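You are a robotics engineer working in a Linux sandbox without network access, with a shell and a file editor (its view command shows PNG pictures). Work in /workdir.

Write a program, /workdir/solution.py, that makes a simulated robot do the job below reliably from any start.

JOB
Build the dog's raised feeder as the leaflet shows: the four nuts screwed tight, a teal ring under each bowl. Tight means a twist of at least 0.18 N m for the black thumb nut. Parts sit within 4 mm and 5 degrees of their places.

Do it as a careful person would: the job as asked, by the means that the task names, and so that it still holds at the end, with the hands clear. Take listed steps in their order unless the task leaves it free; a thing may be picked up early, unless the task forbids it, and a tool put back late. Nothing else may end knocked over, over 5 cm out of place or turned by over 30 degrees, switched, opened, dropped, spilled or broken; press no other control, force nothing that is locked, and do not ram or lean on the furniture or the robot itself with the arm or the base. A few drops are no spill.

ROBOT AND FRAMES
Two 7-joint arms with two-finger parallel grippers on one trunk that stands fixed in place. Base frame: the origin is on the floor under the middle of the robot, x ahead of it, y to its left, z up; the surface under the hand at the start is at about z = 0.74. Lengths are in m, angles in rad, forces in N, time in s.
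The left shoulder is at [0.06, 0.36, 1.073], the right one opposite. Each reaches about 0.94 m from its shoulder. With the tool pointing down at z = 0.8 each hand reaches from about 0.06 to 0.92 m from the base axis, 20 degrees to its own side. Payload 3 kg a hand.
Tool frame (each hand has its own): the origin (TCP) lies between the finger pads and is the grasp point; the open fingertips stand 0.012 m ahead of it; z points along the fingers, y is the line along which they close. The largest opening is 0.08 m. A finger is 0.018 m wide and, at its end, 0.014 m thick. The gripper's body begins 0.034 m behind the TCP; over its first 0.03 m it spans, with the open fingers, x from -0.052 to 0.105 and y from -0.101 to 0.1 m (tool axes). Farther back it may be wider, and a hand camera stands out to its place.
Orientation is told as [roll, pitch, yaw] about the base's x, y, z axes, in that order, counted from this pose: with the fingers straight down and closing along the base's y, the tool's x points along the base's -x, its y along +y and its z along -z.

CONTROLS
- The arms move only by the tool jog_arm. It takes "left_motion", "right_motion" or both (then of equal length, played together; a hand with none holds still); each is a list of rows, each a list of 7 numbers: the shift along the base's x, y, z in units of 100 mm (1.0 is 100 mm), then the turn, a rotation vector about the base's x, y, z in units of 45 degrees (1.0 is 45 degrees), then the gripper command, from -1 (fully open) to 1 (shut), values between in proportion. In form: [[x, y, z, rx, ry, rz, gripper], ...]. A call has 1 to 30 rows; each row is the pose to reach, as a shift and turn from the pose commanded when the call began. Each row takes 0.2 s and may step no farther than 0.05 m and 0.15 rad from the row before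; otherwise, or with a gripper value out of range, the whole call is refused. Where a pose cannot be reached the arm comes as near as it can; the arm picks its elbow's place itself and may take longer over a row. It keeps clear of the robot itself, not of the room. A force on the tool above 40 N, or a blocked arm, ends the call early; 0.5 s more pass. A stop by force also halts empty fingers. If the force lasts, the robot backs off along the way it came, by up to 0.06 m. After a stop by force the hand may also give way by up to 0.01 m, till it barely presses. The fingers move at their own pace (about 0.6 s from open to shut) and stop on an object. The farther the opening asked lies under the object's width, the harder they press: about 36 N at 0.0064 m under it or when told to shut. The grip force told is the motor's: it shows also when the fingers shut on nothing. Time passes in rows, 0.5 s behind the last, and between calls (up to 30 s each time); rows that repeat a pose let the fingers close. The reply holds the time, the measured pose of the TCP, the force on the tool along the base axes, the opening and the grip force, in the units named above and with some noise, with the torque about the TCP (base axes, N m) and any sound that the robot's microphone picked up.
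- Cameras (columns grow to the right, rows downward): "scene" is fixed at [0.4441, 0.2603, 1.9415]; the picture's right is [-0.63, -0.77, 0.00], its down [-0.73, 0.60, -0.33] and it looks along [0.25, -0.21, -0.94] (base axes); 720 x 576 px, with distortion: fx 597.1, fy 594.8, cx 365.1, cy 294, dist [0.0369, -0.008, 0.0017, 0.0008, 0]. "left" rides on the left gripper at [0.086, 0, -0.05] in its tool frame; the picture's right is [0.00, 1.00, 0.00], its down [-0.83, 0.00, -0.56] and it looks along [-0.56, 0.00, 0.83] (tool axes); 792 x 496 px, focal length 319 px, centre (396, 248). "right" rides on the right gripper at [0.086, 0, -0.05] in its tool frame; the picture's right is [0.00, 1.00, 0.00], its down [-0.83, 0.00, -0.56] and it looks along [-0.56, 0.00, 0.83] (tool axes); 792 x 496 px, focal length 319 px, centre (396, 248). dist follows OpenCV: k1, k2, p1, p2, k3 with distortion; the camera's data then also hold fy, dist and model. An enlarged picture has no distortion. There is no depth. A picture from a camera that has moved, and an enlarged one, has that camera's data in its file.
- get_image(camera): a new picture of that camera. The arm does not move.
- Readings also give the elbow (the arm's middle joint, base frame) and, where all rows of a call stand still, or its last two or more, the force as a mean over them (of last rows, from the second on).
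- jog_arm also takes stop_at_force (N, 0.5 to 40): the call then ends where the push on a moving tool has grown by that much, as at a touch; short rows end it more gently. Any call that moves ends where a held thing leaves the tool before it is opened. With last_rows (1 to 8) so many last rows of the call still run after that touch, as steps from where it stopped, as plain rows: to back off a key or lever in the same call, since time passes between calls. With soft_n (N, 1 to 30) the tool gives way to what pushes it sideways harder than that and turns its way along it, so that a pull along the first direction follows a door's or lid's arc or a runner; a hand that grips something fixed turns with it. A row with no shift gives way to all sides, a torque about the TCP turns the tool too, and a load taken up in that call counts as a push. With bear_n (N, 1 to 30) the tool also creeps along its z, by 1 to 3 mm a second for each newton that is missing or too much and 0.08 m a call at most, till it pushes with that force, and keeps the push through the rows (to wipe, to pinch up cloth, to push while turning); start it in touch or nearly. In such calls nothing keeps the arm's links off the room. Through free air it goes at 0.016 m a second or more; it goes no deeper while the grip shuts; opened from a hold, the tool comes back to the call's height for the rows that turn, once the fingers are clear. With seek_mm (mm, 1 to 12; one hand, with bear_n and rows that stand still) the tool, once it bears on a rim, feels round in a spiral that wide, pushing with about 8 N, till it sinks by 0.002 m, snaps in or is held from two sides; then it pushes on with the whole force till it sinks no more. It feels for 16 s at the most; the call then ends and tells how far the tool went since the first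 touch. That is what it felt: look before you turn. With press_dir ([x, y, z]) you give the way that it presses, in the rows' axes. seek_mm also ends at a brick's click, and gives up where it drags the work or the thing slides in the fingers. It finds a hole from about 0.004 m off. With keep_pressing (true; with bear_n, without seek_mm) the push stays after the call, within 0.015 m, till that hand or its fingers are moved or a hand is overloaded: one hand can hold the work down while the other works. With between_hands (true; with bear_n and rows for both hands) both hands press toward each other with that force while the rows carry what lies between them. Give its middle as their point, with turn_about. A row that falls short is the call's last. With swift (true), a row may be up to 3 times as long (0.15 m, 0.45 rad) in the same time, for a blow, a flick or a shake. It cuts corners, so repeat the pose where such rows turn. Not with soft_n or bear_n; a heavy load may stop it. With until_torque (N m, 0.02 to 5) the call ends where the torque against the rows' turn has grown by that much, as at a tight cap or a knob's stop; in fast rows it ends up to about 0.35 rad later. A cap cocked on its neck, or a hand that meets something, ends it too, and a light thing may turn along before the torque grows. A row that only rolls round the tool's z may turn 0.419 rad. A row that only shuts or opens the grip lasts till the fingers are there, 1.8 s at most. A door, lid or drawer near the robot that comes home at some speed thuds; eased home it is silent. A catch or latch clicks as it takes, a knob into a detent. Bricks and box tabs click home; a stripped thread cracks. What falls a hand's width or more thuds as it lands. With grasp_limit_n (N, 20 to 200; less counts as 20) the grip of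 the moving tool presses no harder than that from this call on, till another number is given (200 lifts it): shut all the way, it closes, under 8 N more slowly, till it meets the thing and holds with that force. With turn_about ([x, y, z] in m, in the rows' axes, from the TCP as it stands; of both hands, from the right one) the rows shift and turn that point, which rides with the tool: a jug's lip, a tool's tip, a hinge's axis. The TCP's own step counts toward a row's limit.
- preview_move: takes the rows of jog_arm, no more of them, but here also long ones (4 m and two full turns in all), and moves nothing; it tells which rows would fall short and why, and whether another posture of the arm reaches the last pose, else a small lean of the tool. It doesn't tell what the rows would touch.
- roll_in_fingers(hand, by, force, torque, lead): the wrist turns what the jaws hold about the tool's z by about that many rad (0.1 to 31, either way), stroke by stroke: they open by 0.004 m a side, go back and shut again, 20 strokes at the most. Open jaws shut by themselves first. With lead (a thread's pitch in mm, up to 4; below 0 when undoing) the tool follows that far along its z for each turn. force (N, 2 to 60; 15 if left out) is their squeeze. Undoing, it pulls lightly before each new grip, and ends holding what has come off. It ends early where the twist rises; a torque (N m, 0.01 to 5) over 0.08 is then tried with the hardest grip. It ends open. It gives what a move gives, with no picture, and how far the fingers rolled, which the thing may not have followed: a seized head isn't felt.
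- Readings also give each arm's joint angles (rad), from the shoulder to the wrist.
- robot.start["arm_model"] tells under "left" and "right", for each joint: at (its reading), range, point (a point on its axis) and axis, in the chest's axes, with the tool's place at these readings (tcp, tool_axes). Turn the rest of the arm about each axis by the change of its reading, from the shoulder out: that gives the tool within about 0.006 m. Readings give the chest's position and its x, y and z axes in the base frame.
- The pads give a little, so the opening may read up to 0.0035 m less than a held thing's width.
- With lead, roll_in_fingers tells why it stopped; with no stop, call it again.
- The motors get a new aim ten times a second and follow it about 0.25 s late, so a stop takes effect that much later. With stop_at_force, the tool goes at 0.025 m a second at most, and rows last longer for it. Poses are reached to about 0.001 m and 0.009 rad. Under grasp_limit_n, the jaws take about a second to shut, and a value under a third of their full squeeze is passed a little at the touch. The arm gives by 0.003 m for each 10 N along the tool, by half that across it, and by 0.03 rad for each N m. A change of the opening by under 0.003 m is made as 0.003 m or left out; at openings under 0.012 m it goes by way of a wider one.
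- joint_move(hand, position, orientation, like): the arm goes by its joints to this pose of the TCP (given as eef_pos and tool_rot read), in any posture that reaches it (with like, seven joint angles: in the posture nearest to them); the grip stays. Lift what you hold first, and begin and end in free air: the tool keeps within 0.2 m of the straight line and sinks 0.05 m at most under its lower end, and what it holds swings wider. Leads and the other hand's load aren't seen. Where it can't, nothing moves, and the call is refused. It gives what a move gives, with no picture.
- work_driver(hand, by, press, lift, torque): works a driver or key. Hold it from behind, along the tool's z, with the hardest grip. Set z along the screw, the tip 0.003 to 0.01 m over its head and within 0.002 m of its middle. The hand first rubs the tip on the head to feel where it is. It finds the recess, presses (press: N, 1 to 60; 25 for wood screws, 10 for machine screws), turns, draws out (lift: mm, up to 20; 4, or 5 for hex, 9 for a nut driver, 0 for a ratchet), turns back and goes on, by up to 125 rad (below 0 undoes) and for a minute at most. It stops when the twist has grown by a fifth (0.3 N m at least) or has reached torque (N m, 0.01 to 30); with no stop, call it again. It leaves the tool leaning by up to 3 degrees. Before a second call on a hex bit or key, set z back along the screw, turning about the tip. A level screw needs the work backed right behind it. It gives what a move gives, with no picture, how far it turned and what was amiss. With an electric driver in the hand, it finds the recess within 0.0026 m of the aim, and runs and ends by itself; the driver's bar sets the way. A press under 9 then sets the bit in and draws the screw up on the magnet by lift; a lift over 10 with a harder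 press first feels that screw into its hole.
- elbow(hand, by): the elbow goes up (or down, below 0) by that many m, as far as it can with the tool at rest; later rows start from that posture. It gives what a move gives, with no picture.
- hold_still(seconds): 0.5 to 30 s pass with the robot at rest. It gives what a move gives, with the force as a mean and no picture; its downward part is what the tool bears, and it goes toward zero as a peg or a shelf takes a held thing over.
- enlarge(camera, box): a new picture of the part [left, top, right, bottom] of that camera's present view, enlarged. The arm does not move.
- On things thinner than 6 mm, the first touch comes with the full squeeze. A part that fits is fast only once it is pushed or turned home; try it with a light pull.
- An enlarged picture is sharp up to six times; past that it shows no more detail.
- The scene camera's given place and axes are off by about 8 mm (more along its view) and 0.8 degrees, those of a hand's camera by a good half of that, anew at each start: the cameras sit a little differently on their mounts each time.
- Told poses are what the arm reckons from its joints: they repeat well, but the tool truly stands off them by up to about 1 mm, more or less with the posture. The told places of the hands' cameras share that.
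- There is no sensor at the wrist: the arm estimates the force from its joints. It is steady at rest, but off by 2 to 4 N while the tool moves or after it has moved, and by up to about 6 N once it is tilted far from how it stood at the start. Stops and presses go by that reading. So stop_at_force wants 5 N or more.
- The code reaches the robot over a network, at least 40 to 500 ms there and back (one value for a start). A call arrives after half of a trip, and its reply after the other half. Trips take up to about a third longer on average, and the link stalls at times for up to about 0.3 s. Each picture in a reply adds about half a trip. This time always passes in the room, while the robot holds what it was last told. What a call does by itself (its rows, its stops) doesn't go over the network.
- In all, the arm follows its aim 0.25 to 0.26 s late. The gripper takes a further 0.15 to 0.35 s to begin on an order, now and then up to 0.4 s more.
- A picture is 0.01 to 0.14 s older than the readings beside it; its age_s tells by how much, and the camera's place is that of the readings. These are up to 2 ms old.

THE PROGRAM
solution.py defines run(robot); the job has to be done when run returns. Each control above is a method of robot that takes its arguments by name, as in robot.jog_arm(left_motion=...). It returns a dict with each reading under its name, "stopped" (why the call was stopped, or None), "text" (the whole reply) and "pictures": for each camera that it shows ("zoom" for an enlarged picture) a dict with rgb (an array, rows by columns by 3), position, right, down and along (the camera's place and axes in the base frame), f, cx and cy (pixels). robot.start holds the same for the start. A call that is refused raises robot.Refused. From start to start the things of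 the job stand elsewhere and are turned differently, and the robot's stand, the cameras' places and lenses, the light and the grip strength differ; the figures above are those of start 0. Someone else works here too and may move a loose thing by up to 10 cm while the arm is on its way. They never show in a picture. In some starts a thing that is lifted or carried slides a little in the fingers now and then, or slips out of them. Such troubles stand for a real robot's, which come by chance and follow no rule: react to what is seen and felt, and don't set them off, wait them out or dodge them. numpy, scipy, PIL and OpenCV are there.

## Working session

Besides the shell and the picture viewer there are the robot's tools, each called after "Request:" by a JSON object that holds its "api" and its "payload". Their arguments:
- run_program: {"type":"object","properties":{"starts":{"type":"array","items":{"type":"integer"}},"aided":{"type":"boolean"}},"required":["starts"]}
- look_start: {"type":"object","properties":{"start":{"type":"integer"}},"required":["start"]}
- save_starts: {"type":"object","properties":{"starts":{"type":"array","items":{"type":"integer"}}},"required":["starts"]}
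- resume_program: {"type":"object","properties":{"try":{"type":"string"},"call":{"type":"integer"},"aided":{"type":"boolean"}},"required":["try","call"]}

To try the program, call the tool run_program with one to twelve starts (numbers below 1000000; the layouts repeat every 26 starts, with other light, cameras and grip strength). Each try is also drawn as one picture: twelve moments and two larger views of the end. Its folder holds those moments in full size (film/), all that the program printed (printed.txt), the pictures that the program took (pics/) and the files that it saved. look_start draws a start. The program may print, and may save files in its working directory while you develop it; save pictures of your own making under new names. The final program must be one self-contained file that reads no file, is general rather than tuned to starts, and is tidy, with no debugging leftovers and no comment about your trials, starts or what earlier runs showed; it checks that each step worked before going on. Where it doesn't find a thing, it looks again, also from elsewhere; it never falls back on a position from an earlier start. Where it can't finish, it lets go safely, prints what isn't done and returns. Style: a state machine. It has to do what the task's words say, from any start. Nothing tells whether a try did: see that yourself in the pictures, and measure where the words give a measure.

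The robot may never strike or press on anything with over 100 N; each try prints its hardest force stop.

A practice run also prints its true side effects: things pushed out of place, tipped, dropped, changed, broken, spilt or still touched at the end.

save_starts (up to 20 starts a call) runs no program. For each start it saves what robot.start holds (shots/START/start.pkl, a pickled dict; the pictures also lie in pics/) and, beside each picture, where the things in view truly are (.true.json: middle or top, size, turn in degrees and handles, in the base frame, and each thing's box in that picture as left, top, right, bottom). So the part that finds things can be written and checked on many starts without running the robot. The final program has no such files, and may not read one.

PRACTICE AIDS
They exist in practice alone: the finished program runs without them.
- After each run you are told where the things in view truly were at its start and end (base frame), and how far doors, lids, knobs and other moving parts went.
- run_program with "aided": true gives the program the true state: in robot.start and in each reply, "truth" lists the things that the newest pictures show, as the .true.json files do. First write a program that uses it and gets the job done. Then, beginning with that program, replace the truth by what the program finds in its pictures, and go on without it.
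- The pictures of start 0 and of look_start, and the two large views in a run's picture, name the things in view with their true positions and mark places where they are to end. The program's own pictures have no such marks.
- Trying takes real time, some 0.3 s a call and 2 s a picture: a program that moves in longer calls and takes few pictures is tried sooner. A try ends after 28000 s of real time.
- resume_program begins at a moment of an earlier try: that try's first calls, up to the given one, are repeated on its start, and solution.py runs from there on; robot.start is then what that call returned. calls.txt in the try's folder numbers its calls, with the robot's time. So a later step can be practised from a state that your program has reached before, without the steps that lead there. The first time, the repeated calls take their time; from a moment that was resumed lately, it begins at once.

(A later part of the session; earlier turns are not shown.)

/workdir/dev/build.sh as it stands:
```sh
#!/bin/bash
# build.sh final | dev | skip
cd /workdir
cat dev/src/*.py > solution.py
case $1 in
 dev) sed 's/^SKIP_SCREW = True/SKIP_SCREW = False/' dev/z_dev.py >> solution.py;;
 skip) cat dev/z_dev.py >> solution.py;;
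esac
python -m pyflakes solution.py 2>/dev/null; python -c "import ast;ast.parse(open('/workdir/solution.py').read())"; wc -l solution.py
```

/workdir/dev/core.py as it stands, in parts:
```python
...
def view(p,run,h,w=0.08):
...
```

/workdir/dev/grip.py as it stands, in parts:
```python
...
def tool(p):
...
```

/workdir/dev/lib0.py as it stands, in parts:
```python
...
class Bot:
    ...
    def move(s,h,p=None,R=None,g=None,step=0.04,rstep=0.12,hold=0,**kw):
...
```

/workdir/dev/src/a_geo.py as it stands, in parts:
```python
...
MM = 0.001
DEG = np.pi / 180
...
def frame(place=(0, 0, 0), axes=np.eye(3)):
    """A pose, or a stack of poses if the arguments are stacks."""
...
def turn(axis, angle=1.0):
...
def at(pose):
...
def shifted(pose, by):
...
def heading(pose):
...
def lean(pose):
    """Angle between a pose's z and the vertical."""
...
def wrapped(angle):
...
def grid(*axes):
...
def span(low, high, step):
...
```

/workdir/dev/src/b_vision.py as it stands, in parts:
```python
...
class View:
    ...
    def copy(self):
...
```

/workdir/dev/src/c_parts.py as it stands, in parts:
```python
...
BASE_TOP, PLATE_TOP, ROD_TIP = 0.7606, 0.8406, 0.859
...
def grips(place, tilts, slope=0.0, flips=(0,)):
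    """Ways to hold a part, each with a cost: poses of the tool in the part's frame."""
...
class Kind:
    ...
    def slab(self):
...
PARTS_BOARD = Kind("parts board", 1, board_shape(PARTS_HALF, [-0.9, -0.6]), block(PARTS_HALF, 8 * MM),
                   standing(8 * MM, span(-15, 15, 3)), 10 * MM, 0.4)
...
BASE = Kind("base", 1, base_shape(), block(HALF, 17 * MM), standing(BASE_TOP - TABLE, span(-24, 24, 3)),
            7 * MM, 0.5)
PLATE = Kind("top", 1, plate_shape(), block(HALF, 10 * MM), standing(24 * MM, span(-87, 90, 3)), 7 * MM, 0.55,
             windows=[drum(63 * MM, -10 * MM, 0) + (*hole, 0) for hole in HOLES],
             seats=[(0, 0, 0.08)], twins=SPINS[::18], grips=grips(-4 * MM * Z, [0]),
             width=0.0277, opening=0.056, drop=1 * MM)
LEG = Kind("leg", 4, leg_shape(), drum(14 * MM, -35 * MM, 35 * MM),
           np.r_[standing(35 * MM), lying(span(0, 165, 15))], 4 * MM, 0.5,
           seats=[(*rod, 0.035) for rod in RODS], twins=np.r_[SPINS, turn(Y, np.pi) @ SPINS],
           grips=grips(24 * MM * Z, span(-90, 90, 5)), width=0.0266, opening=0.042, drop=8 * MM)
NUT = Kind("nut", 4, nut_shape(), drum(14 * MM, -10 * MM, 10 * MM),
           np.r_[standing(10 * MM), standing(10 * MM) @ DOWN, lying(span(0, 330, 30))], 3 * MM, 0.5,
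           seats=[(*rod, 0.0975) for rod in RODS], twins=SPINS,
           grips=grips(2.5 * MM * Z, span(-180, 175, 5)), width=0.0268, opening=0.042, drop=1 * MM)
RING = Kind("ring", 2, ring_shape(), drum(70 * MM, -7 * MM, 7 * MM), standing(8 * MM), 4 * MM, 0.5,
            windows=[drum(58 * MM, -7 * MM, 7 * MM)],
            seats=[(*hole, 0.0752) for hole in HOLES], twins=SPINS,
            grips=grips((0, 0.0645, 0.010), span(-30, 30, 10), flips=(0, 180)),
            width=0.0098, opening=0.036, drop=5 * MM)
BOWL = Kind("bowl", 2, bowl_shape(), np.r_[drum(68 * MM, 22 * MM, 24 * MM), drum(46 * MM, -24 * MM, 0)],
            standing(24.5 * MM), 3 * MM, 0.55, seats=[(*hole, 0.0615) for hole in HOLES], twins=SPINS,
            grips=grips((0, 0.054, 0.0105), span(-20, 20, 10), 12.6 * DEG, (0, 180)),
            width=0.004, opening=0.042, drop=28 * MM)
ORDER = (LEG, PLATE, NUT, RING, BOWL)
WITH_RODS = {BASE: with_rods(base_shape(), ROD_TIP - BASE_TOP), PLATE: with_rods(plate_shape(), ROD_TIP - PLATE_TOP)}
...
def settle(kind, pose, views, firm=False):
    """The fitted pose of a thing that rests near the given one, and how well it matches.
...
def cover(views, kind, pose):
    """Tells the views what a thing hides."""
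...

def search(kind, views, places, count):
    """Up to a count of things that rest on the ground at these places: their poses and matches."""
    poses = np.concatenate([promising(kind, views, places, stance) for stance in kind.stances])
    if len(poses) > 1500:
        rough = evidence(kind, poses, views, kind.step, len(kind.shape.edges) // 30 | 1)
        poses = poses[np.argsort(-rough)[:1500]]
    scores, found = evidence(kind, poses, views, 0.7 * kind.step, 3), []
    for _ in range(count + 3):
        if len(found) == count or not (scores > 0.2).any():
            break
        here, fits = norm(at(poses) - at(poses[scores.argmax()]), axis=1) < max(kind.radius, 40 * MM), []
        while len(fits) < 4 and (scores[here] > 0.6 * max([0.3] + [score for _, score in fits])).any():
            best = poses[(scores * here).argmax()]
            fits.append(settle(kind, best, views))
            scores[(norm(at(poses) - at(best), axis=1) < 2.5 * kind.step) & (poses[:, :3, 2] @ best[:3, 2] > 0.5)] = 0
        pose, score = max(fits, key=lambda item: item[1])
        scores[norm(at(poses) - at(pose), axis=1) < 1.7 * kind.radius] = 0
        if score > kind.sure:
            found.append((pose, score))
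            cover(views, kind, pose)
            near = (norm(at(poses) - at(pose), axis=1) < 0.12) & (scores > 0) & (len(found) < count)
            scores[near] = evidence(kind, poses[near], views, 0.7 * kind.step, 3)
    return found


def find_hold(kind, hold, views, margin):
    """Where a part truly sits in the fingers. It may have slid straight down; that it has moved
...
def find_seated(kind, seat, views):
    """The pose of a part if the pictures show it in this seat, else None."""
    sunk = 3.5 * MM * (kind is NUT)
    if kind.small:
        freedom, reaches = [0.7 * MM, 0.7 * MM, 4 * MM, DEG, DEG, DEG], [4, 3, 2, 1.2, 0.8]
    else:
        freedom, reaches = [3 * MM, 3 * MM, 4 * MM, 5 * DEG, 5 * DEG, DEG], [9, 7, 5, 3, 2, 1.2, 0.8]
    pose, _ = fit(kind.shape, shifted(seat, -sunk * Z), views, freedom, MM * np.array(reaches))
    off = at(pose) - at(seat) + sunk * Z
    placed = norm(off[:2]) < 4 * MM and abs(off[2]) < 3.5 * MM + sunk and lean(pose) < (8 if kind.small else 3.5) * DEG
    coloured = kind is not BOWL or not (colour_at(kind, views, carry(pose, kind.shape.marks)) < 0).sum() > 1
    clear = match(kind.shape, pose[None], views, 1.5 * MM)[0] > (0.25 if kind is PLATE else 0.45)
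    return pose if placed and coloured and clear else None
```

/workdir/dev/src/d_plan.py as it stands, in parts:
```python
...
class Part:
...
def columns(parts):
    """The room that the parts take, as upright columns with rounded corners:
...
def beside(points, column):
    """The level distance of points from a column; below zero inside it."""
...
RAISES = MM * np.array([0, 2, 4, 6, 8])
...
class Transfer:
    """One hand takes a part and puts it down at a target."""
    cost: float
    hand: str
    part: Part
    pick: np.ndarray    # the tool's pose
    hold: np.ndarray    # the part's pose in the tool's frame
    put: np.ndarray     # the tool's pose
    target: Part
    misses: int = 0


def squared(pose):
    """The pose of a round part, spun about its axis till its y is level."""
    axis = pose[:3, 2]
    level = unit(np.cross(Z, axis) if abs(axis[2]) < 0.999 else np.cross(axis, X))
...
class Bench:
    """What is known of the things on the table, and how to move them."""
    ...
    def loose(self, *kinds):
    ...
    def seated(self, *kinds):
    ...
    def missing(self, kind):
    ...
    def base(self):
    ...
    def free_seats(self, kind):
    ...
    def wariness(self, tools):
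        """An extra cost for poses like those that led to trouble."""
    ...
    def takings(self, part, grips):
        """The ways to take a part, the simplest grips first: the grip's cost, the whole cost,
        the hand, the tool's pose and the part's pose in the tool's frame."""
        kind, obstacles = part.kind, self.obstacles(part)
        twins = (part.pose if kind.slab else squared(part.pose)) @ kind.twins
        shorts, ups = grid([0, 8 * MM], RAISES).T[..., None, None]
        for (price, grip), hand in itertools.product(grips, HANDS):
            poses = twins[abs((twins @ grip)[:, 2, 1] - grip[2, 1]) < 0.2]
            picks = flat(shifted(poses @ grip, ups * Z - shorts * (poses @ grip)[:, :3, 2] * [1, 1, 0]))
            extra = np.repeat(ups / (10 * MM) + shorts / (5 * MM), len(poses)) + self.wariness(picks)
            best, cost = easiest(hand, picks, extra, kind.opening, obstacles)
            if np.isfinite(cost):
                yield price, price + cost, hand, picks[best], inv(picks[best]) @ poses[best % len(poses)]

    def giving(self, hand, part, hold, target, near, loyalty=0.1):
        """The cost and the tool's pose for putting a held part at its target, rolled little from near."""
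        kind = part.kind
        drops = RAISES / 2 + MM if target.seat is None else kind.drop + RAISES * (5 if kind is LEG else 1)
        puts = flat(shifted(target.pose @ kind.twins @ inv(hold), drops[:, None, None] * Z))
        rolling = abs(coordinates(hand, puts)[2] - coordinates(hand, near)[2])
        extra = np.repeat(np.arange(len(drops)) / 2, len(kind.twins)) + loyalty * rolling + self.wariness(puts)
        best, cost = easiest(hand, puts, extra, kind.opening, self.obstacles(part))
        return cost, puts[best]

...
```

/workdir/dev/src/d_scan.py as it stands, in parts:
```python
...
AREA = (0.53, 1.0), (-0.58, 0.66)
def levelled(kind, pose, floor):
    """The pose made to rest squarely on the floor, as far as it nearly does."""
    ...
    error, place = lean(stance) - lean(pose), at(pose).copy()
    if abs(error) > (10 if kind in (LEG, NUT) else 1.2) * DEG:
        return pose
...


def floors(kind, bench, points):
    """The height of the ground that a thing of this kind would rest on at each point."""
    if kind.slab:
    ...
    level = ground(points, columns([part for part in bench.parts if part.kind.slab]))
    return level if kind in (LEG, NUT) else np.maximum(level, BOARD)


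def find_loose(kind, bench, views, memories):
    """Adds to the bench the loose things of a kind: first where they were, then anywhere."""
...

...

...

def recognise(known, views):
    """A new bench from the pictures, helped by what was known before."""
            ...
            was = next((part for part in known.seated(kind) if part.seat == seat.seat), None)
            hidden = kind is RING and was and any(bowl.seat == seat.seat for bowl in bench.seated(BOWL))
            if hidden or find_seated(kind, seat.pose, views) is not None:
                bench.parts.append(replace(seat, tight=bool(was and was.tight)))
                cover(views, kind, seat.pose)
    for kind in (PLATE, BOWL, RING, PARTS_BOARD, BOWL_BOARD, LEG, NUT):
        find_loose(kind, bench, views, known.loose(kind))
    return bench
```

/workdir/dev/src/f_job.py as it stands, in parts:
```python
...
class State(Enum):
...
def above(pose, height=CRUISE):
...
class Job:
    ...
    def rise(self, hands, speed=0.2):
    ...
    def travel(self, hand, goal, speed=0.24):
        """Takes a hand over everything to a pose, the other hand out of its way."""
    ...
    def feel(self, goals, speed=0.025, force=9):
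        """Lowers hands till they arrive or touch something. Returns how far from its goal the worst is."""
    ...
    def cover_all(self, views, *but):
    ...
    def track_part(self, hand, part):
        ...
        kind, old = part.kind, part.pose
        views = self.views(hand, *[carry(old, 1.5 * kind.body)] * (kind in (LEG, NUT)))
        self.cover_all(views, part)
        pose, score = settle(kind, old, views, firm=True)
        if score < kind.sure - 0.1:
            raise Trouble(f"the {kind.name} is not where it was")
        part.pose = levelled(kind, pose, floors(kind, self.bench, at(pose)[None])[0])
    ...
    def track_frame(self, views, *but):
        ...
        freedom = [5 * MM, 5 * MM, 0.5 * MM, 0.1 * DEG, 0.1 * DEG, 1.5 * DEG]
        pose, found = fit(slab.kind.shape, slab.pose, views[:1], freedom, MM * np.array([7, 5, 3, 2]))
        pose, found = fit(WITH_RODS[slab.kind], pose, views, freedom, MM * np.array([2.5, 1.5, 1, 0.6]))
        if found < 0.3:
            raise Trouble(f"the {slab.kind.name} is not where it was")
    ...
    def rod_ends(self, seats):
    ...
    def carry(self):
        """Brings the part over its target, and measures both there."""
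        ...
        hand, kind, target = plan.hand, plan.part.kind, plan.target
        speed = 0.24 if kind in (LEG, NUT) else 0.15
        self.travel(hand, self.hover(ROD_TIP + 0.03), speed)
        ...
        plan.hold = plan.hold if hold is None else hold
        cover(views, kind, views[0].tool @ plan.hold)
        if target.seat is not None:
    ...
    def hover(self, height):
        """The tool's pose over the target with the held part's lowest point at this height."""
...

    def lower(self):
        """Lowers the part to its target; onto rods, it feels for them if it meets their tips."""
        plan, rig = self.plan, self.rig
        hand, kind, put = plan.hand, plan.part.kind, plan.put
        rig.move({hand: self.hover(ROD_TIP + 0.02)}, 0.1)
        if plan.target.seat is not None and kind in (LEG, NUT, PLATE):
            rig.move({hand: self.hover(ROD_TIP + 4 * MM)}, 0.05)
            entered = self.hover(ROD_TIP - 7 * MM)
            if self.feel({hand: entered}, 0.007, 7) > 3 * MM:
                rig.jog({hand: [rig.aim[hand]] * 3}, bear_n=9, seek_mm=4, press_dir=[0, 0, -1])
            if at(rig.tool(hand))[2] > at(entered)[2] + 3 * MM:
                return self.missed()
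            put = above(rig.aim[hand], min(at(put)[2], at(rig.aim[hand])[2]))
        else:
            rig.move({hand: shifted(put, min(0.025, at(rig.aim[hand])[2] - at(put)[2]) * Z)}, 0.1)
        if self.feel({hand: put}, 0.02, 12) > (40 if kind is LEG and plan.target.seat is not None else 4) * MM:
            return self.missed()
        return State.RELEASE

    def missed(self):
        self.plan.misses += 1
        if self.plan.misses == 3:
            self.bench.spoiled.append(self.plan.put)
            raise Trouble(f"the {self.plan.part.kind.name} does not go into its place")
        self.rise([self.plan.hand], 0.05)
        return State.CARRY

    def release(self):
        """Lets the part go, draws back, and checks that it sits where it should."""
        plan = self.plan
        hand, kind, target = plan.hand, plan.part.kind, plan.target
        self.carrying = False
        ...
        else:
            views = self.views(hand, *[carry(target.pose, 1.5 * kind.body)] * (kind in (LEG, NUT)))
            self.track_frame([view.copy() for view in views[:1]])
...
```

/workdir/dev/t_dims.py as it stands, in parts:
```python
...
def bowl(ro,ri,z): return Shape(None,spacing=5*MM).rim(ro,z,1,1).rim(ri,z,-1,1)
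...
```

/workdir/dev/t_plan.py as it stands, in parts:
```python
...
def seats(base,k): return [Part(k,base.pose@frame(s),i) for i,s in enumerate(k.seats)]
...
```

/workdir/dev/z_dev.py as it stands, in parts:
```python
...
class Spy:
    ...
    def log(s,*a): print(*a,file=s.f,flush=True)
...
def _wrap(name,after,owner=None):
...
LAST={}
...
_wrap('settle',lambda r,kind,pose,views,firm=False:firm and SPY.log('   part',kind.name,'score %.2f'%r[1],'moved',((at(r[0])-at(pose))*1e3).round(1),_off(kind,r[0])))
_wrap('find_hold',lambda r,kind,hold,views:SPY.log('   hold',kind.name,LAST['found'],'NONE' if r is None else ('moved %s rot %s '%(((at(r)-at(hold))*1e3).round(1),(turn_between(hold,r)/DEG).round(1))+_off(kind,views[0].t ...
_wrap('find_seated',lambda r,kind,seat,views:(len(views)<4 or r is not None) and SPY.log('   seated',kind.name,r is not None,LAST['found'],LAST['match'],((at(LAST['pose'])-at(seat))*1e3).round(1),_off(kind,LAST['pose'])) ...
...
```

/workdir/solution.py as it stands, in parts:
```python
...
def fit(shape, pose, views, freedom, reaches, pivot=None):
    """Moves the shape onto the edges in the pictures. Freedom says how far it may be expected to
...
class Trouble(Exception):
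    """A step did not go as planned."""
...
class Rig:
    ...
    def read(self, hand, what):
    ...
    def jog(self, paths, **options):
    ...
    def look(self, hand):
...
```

```bash
cd /workdir/dev; cat > ed.py <<'EOF'
def sub(f,a,b):
    f='/workdir/dev/src/'+f if not f.startswith('z_') else '/workdir/dev/'+f
    s=open(f).read(); assert s.count(a)==1,(f,a,s.count(a)); open(f,'w').write(s.replace(a,b))
def between(f,a,b,new):
    f='/workdir/dev/src/'+f
    s=open(f).read(); i=s.index(a); j=s.index(b,i) if b else len(s); open(f,'w').write(s[:i]+new+s[j:])
EOF
python - <<'EOF'
from ed import *
sub('c_parts.py',"grips((0, 0.0645, 0.010)","grips((0, 0.0645, 0.0125)")
sub('c_parts.py',"opening=0.036, drop=5 * MM","opening=0.036, drop=7 * MM")
sub('d_plan.py',"grid([0, 8 * MM], RAISES).T","grid([0, 8 * MM], RAISES[:2] if kind is RING else RAISES).T")
sub('d_plan.py',"extra = np.repeat(np.arange(len(drops)) / 2, len(kind.twins)) + loyalty * rolling + self.wariness(puts)",
 "dropping = np.arange(len(drops)) * (0.5 if kind is LEG else 2)\n        extra = np.repeat(dropping, len(kind.twins)) + loyalty * rolling + self.wariness(puts)")
sub('d_plan.py',"    misses: int = 0\n","""    misses: int = 0

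    @property
    def onto_rods(self):
        return self.target.seat is not None and self.part.kind in (LEG, PLATE, NUT)
""")
between('d_scan.py','def find_loose','def recognise','''def find_loose(kind, bench, views, known):
    """Adds to the bench the loose things of a kind: first where they were, then anywhere."""
    def add(pose):
        bench.parts.append(Part(kind, levelled(kind, pose, floors(kind, bench, at(pose)[None])[0])))

    def apart(places):
        others = [part for part in bench.parts if part.kind is kind]
        return np.all([norm(places - at(part.pose), axis=-1) > 1.5 * kind.radius for part in others], 0)

    for memory in known.loose(kind) + known.seated(kind):
        pose, score = settle(kind, memory.pose, views)
        if bench.missing(kind) and score > kind.sure + 0.05 and apart(at(pose)):
            add(pose)
            cover(views, kind, pose)
    if bench.missing(kind):
        places = grid(*(span(*limits, kind.step) for limits in AREA), [0])
        places[:, 2] = floors(kind, bench, places)
        if kind is PLATE:
            places = np.r_[places, places - 13 * MM * Z]
        solid = (BASE, PARTS_BOARD) if kind.slab else (BOWL, LEG, NUT, kind)
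        for column in columns(bench.loose(*solid) + bench.seated(*solid)):
            places = places[beside(places, column) > 10 * MM]
        for pose, _ in search(kind, views, places, bench.missing(kind), kind.sure):
            add(pose)


def find_frame(known, views):
    """A bench with the base, and with the top and the legs under it if the top is on."""
    bench = Bench([], known.spoiled)
    if len(known.seated(LEG)) == LEG.count:
        bare = [view.copy() for view in views]
        for part in known.seated(NUT, RING, BOWL):
            cover(bare, part.kind, part.pose)
        tops = [settle(PLATE, known.base.pose @ frame(PLATE.seats[0]), bare)]
        if tops[0][1] < FAINT and known.seated(PLATE):
            places = grid(*(span(*limits, PLATE.step) for limits in AREA), [PLATE_TOP - 24 * MM])
            tops = search(PLATE, [view.copy() for view in views], places, 1, FAINT)
        for pose, score in tops:
            if score > FAINT and abs(at(pose)[2] - PLATE_TOP) < 4 * MM and lean(pose) < 2 * DEG:
                yaw = heading(known.base.pose) + wrapped(2 * (heading(pose) - heading(known.base.pose))) / 2
                bench.parts = [Part(BASE, frame((*at(pose)[:2], BASE_TOP)) @ turn(Z, yaw))]
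                bench.parts += bench.free_seats(LEG) + bench.free_seats(PLATE)
                cover(views, PLATE, pose)
                return bench
    find_loose(BASE, bench, views, known)
    return bench


''')
sub('d_scan.py',"find_loose(kind, bench, views, known.loose(kind))","find_loose(kind, bench, views, known)")
sub('c_parts.py',"def search(kind, views, places, count):","def search(kind, views, places, count, sure):")
sub('c_parts.py',"if score > kind.sure:","if score > sure:")
sub('c_parts.py',"(0.25 if kind is PLATE else 0.45)","(FAINT if kind is PLATE else 0.45)")
sub('c_parts.py',"ORDER = (LEG,","FAINT = 0.25  # the match that counts for the top over the base, which has the same colour\nORDER = (LEG,")
sub('f_job.py',"""        views = self.views(hand, *[carry(old, 1.5 * kind.body)] * (kind in (LEG, NUT)))
        self.cover_all(views, part)
        pose, score = settle(kind, old, views, firm=True)
        if score < kind.sure - 0.1:
""","""        views = self.views(hand, *[carry(old, 1.5 * kind.body)] * kind.small)
        self.cover_all(views, part)
        pose, score = settle(kind, old, views, firm=True)
        if score < (0.33 if kind is LEG else 0.45):
            self.bench.spoiled.append(self.plan.pick)
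""")
sub('f_job.py',"""        pose, found = fit(slab.kind.shape, slab.pose, views[:1], freedom, MM * np.array([7, 5, 3, 2]))
        pose, found = fit(WITH_RODS[slab.kind], pose, views, freedom, MM * np.array([2.5, 1.5, 1, 0.6]))
        if found < 0.3:""","""        pose, rough = fit(slab.kind.shape, slab.pose, views[:1], freedom, MM * np.array([7, 5, 3, 2]))
        pose, fine = fit(WITH_RODS[slab.kind], pose, views, freedom, MM * np.array([2.5, 1.5, 1, 0.6]))
        if max(rough, fine) < 0.28:""")
between('f_job.py','        speed = 0.24 if kind in (LEG, NUT)','        cover(views, kind, views[0].tool','''        self.travel(hand, self.hover(ROD_TIP + 0.03), 0.24 if kind.small else 0.15)
        details = [carry(self.rig.tool(hand) @ plan.hold, 1.3 * kind.body)] * kind.small
        if plan.onto_rods:
            details += self.rod_ends([1, 3] if kind is PLATE else [target.seat])
        views = self.views(hand, *details)
        plan.hold = find_hold(kind, plan.hold, views, 0.03 if plan.misses else 0.2)
''')
between('f_job.py','    def lower(self):','    def release(self):','''    def lower(self):
        """Lowers the part to its target. If it does not get there, it is lifted for a new look."""
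        plan, rig, hand = self.plan, self.rig, self.plan.hand
        rig.move({hand: self.hover(ROD_TIP + 0.02)}, 0.1)
        if plan.onto_rods:
            rig.move({hand: self.hover(ROD_TIP + 4 * MM)}, 0.05)
            arrived = self.thread(self.hover(ROD_TIP - 7 * MM), 0.007, 7, 1) and self.thread(plan.put, 0.02, 10, 2)
        else:
            rig.move({hand: shifted(plan.put, min(0.025, at(rig.aim[hand])[2] - at(plan.put)[2]) * Z)}, 0.1)
            arrived = self.feel({hand: plan.put}, 0.02, 12) < 4 * MM
        if arrived:
            return State.RELEASE
        plan.misses += 1
        if plan.misses == 3:
            self.bench.spoiled.append(plan.put)
            raise Trouble(f"the {plan.part.kind.name} does not go into its place")
        self.rise([hand], 0.05)
        return State.CARRY

    def thread(self, goal, speed, force, tries):
        """Takes the part down its rods to a pose's height. Where it catches, the hand feels round
        for the way on. Returns whether it got there."""
        rig, hand, height = self.rig, self.plan.hand, at(goal)[2]
        for _ in range(tries):
            if at(rig.aim[hand])[2] > height and self.feel({hand: above(rig.aim[hand], height)}, speed, force) > 3 * MM:
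                rig.jog({hand: [rig.aim[hand]] * 3}, bear_n=force + 2, seek_mm=4, press_dir=[0, 0, -1])
            if at(rig.tool(hand))[2] < height + 3 * MM:
                return True
        return False

''')
sub('f_job.py',"*[carry(target.pose, 1.5 * kind.body)] * (kind in (LEG, NUT)))","*[carry(target.pose, 1.5 * kind.body)] * kind.small)")
sub('d_scan.py',"(10 if kind in (LEG, NUT) else 1.2)","(10 if kind.small else 1.2)")
sub('d_scan.py',"return level if kind in (LEG, NUT) else","return level if kind.small else")
sub('z_dev.py',"_wrap('find_hold',lambda r,kind,hold,views:SPY.log('   hold',kind.name,LAST['found'],'NONE' if r is None","_wrap('find_hold',lambda r,kind,hold,views,m:SPY.log('   hold',kind.name,LAST['found'],'NONE' if r is hold")
EOF
export OMP_NUM_THREADS=1 OPENBLAS_NUM_THREADS=1; cat t_seq.py | head -40; time python t_rec.py
```

```text
from core import *
import time, sys
from multiprocessing import Pool
def one(s):
    B=Bench(world(s)); out=[]; t0=time.time(); worst=0
    for step in range(30):
        if not any(B.free_seats(k) for k in ORDER): break
        t=time.time(); p=B.next_transfer(); worst=max(worst,time.time()-t)
        if p is None:
            if B.shortfall():
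                out.append('DRAW%d%s'%(B.shortfall()*1e3,'!!' if any(map(B.in_the_way,B.loose(LEG,NUT))) else '')); B.move_base(B.drawn_base().pose); continue
            out.append('STUCK '+' '.join(show(q.pose) for q in B.loose(next(k for k in ORDER if B.free_seats(k))))); break
        tilt=lambda T:np.arccos(min(1,-T[2,2]))/DEG
        out.append('%s%s%s:%.0f/%.0f'%(p.hand[0].upper(),{'top':'t'}.get(p.part.kind.name,p.part.kind.name[0]),'P' if p.target.seat is None else p.target.seat,p.cost,tilt(p.put)))
        B=B.changed(p.part,p.target)
    return '%d %.0fs/%.0fs '%(s,time.time()-t0,worst)+' '.join(out)
if __name__=='__main__':
    L=[int(a) for a in sys.argv[1:]] or range(26)
    for l in Pool(2).imap(one,L): print(l,flush=True)
011_start31 24s 2s 16 1 1 2 2 1 1 4 1 | 16 1 1 2 2 1 1 4 1
011_start37 24s 2s 16 1 1 1 2 0 2 3 2 | 16 1 1 1 2 0 2 3 2
011_start40 17s 2s 16 2 2 4 2 2 3 3 3 | 16 2 2 2 2 2 3 3 3
011_start46 18s 2s 16 2 1 3 2 1 3 4 2 | 16 2 1 4 2 1 1 4 2
013_start53 23s 2s 16 1 1 1 1 1 0 1 1 | 16 1 1 1 1 0 0 1 1
013_start55 24s 2s 16 4 1 4 3 1 2 6 5 | 16 4 1 4 3 1 2 6 5
013_start57 26s 2s 16 1 1 2 2 0 0 2 2 | 16 1 1 2 2 0 0 2 2
013_start58 25s 2s 16 1 0 1 2 0 1 2 2 | 16 1 1 1 2 0 1 2 2
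013_start60 28s 3s 16 2 1 3 3 1 2 2 3 | 16 2 1 3 3 1 2 2 3
013_start64 29s 3s 16 1 1 2 2 1 2 1 2 | 16 1 1 2 2 1 2 1 2
013_start66 29s 3s 16 2 1 3 2 1 2 3 2 | 16 2 1 3 2 1 1 3 2
013_start71 28s 3s 16 2 3 3 3 2 3 4 3 | 16 2 3 3 3 2 3 4 3
013_start72 28s 3s 16 1 1 1 1 1 1 3 2 | 16 1 1 2 1 1 1 3 2
013_start73 26s 2s 16 2 0 3 2 0 2 1 1 | 16 2 0 3 2 0 2 1 1
013_start75 23s 2s 16 1 1 2 2 1 1 3 1 | 16 1 1 2 2 1 1 3 1
013_start77 22s 2s 16 1 1 1 2 1 1 1 2 | 16 1 1 1 2 1 1 2 2
real	3m41.350s
user	7m11.566s
sys	0m1.940s
```

```bash
cd /workdir/dev; python - <<'EOF'
from ed import *
sub('d_scan.py',"""            hidden = kind is RING and was and any(bowl.seat == seat.seat for bowl in bench.seated(BOWL))
            if hidden or find_seated(kind, seat.pose, views) is not None:
""","""            hidden = kind is RING and any(bowl.seat == seat.seat for bowl in bench.seated(BOWL))
            if was and (hidden or was.tight) or find_seated(kind, seat.pose, views) is not None:
""")
EOF
export OMP_NUM_THREADS=1 OPENBLAS_NUM_THREADS=1; time python t_seq.py; ./build.sh dev
```

```text
0 16s/4s RnP:2/0 Ll0:2/0 Rl3:3/15 LnP:3/10 Ll1:3/20 DRAW38 Ll2:4/30 Lt0:1/0 Ln0:2/0 Ln1:2/5 Rn3:2/5 Ln2:2/0 Rr1:3/10 Lr0:3/0 Rb1:5/13 Rb0:5/13
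1 16s/3s LnP:2/0 Ll2:2/5 Ll0:3/5 Ll1:2/5 LnP:3/10 DRAW38 Ll3:3/25 Lt0:1/0 Ln0:2/0 Ln2:2/0 Ln1:2/5 Rn3:2/5 Rr1:2/0 Lr0:3/0 Rb1:5/13 Rb0:5/13
2 16s/4s Rl2:2/0 Ll0:2/0 Rl3:2/10 Ll1:3/20 DRAW20 Lt0:1/0 Ln0:2/0 Ln1:2/0 Rn3:4/20 Ln2:3/25 Rr1:3/0 Rr0:3/0 Rb1:5/13 Rb0:5/13
3 23s/4s Ll2:2/0 Ll0:2/0 LnP:2/0 Ll1:3/20 LnP:4/10 DRAW59 Ll3:4/35 LnP:10/40 Lt0:1/0 Rn2:2/0 Ln1:2/10 Ln0:2/0 Ln3:4/20 Rr1:3/10 Lr0:3/0 Rb1:5/13 Rb0:5/13
4 20s/4s LnP:2/0 Ll0:2/0 LnP:2/0 LnP:2/0 Ll2:2/5 Ll1:3/15 DRAW38 Ll3:4/35 Lt0:1/0 Ln0:2/0 Ln2:2/0 Ln1:2/0 Rn3:2/5 Rr1:3/0 Lr0:3/0 Rb1:5/13 Rb0:5/13
5 21s/5s Ll0:2/0 Rl2:2/0 RnP:2/0 Ll1:3/20 LnP:3/10 LnP:3/10 DRAW59 Ll3:8/40 Lt0:1/0 Ln1:2/0 Ln2:2/0 Rn3:2/5 Ln0:2/0 Rr1:2/0 Lr0:3/0 Rb1:5/13 Rb0:5/13
6 16s/4s LnP:2/0 Ll0:2/0 Rl2:2/0 Rl3:2/15 Ll1:3/20 DRAW38 LnP:9/40 Lt0:1/0 Ln0:2/0 Ln1:2/0 Ln2:2/0 Rn3:5/30 Rr1:2/0 Lr0:3/0 Rb1:5/13 Rb0:5/13
7 23s/4s Ll0:2/0 RnP:2/0 Ll2:2/5 Rl3:2/15 Ll1:3/20 LnP:7/15 DRAW38 Lt0:1/0 Ln1:2/0 Rn2:2/0 Ln0:2/0 Rn3:3/25 Rr1:3/10 Lr0:3/0 Rb1:5/13 Rb0:5/13
8 21s/4s RnP:2/0 LnP:2/5 Ll0:2/0 Ll2:3/5 Ll1:2/5 DRAW38 Ll3:3/25 LnP:9/30 Lt0:1/0 Rn2:2/0 Ln0:2/0 Ln1:3/25 Rn3:3/25 Rr1:3/0 Lr0:3/0 Rb1:5/13 Rb0:5/13
9 15s/3s RnP:2/0 Ll0:2/0 Ll2:3/5 Rl3:3/15 Ll1:3/20 DRAW38 Lt0:1/0 Ln0:2/0 Rn2:2/0 Rn3:2/10 Ln1:3/10 Rr1:3/0 Lr0:3/0 Rb1:5/13 Rb0:5/13
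10 15s/3s RnP:2/5 Ll0:2/5 Rl3:3/20 Ll1:3/20 Ll2:4/30 DRAW38 Lt0:1/0 Rn2:2/0 Ln1:2/0 Ln0:2/0 Rn3:3/20 Rr1:3/10 Lr0:3/0 Rb1:5/13 Rb0:5/13
11 28s/5s RnP:2/0 LnP:2/0 Ll0:2/0 Ll2:3/5 Ll1:3/20 DRAW38 Ll3:8/45 Lt0:1/0 Rn2:2/0 Ln0:2/0 Ln1:3/20 Rn3:6/45 Rr0:3/10 Rr1:3/0 Rb1:5/13 Rb0:5/13
12 29s/6s RnP:2/0 RnP:2/5 Ll0:2/0 Ll2:2/0 LnP:2/0 Ll1:2/5 Ll3:3/20 DRAW59 LnP:11/45 Lt0:1/0 Rn2:2/5 Ln0:2/0 Ln1:2/0 Ln3:3/15 Rr1:3/10 Lr0:3/0 Rb1:5/13 Rb0:7/16
13 10s/2s Ll2:2/5 Ll0:2/0 Rl3:3/15 Ll1:3/20 DRAW38 Lt0:1/0 Ln1:2/0 Ln2:2/0 Ln0:2/10 Rn3:4/25 Rr1:3/0 Lr0:3/0 Rb1:5/13 Rb0:5/13
14 9s/2s RnP:2/5 Ll0:2/0 Ll2:2/10 Rl3:3/30 DRAW88 Ll1:5/40 Lt0:1/0 Rn3:2/5 Ln0:3/0 Ln2:2/0 Ln1:3/15 Rr1:3/0 Rr0:3/0 Rb1:5/13 Rb0:5/13
15 8s/1s Ll0:2/0 Rl3:2/15 Ll1:3/20 Ll2:4/30 DRAW38 Lt0:1/0 Ln1:2/0 Ln2:2/0 Ln0:2/0 Rn3:3/25 Rr1:3/0 Lr0:3/0 Rb1:5/13 Rb0:5/13
16 22s/4s RnP:2/0 Ll0:2/0 LnP:2/0 Ll2:2/0 LnP:2/5 Ll1:3/20 DRAW59 Ll3:5/35 Lt0:1/0 Rn2:2/0 Ln0:2/0 Ln1:2/0 Rn3:4/25 Rr1:2/0 Lr0:3/0 Rb1:5/13 Rb0:5/13
17 15s/2s LnP:2/0 Ll0:2/0 Ll2:2/5 Ll1:3/20 DRAW38 Ll3:8/45 Lt0:1/0 Ln0:2/0 Ln1:2/5 Rn2:3/10 Rn3:3/25 Rr1:3/0 Lr0:3/0 Rb1:5/13 Rb0:5/13
18 15s/3s LnP:2/0 LnP:2/0 Ll0:2/0 Ll1:2/5 Ll2:3/20 DRAW20 Ll3:5/40 Lt0:1/0 Ln0:2/0 Ln1:2/0 Rn2:3/10 Rn3:3/15 Rr1:3/0 Rr0:3/0 Rb1:5/13 Rb0:5/13
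19 20s/3s Ll0:2/0 Rl3:2/15 Ll2:3/15 DRAW38 Ll1:4/30 Lt0:1/0 Ln1:2/0 Ln0:2/0 Rn3:4/30 Rn2:6/45 Rr1:2/0 Lr0:3/0 Rb1:5/13 Rb0:5/13
20 17s/3s LnP:2/0 Ll0:2/0 Ll1:3/20 DRAW59 Ll3:5/35 LnP:6/35 LlP:23/15 Ll2:13/60 Lt0:1/0 Ln0:2/0 Ln2:2/0 Ln1:2/5 Ln3:3/15 Lr0:3/0 Rr1:3/0 Rb1:5/13 Rb0:7/16
21 21s/4s RnP:2/5 Ll2:2/0 Ll0:2/5 LnP:2/5 Ll1:3/20 Rl3:4/30 DRAW38 Lt0:1/0 Rn2:2/5 Ln0:2/0 Ln1:2/0 Rn3:4/30 Rr1:3/0 Rr0:3/0 Rb1:5/13 Rb0:5/13
22 18s/4s LnP:2/0 Ll0:2/0 Ll2:2/5 LnP:2/0 Ll1:4/25 DRAW38 Ll3:4/30 Lt0:1/0 Ln1:2/0 Ln2:2/0 Ln0:2/0 Rn3:5/30 Rr1:3/0 Lr0:3/0 Rb1:5/13 Rb0:5/13
23 11s/3s Ll0:2/0 Ll2:2/0 LnP:2/0 Ll1:2/10 Ll3:3/25 DRAW59 Lt0:1/0 Ln2:2/0 Ln1:2/0 Ln0:2/0 Ln3:2/5 Lr0:3/0 Rr1:3/0 Rb1:5/13 Rb0:7/16
24 16s/3s LnP:2/0 RnP:2/5 Ll0:2/0 Ll2:2/10 Ll1:3/20 DRAW38 Ll3:7/45 Lt0:1/0 Ln2:2/0 Ln1:2/0 Ln0:2/0 Rn3:2/5 Rr1:3/0 Lr0:3/0 Rb1:5/13 Rb0:5/13
25 22s/4s LnP:2/0 RnP:2/5 Ll0:2/0 Ll2:2/10 Rl3:2/15 DRAW38 Ll1:4/30 LnP:4/25 Lt0:1/0 Ln2:2/0 Ln0:2/0 Rn3:2/5 Ln1:3/15 Rr1:2/0 Lr0:3/0 Rb1:5/13 Rb0:5/13
1578 solution.py
real	3m58.625s
user	7m39.123s
sys	0m0.245s
```

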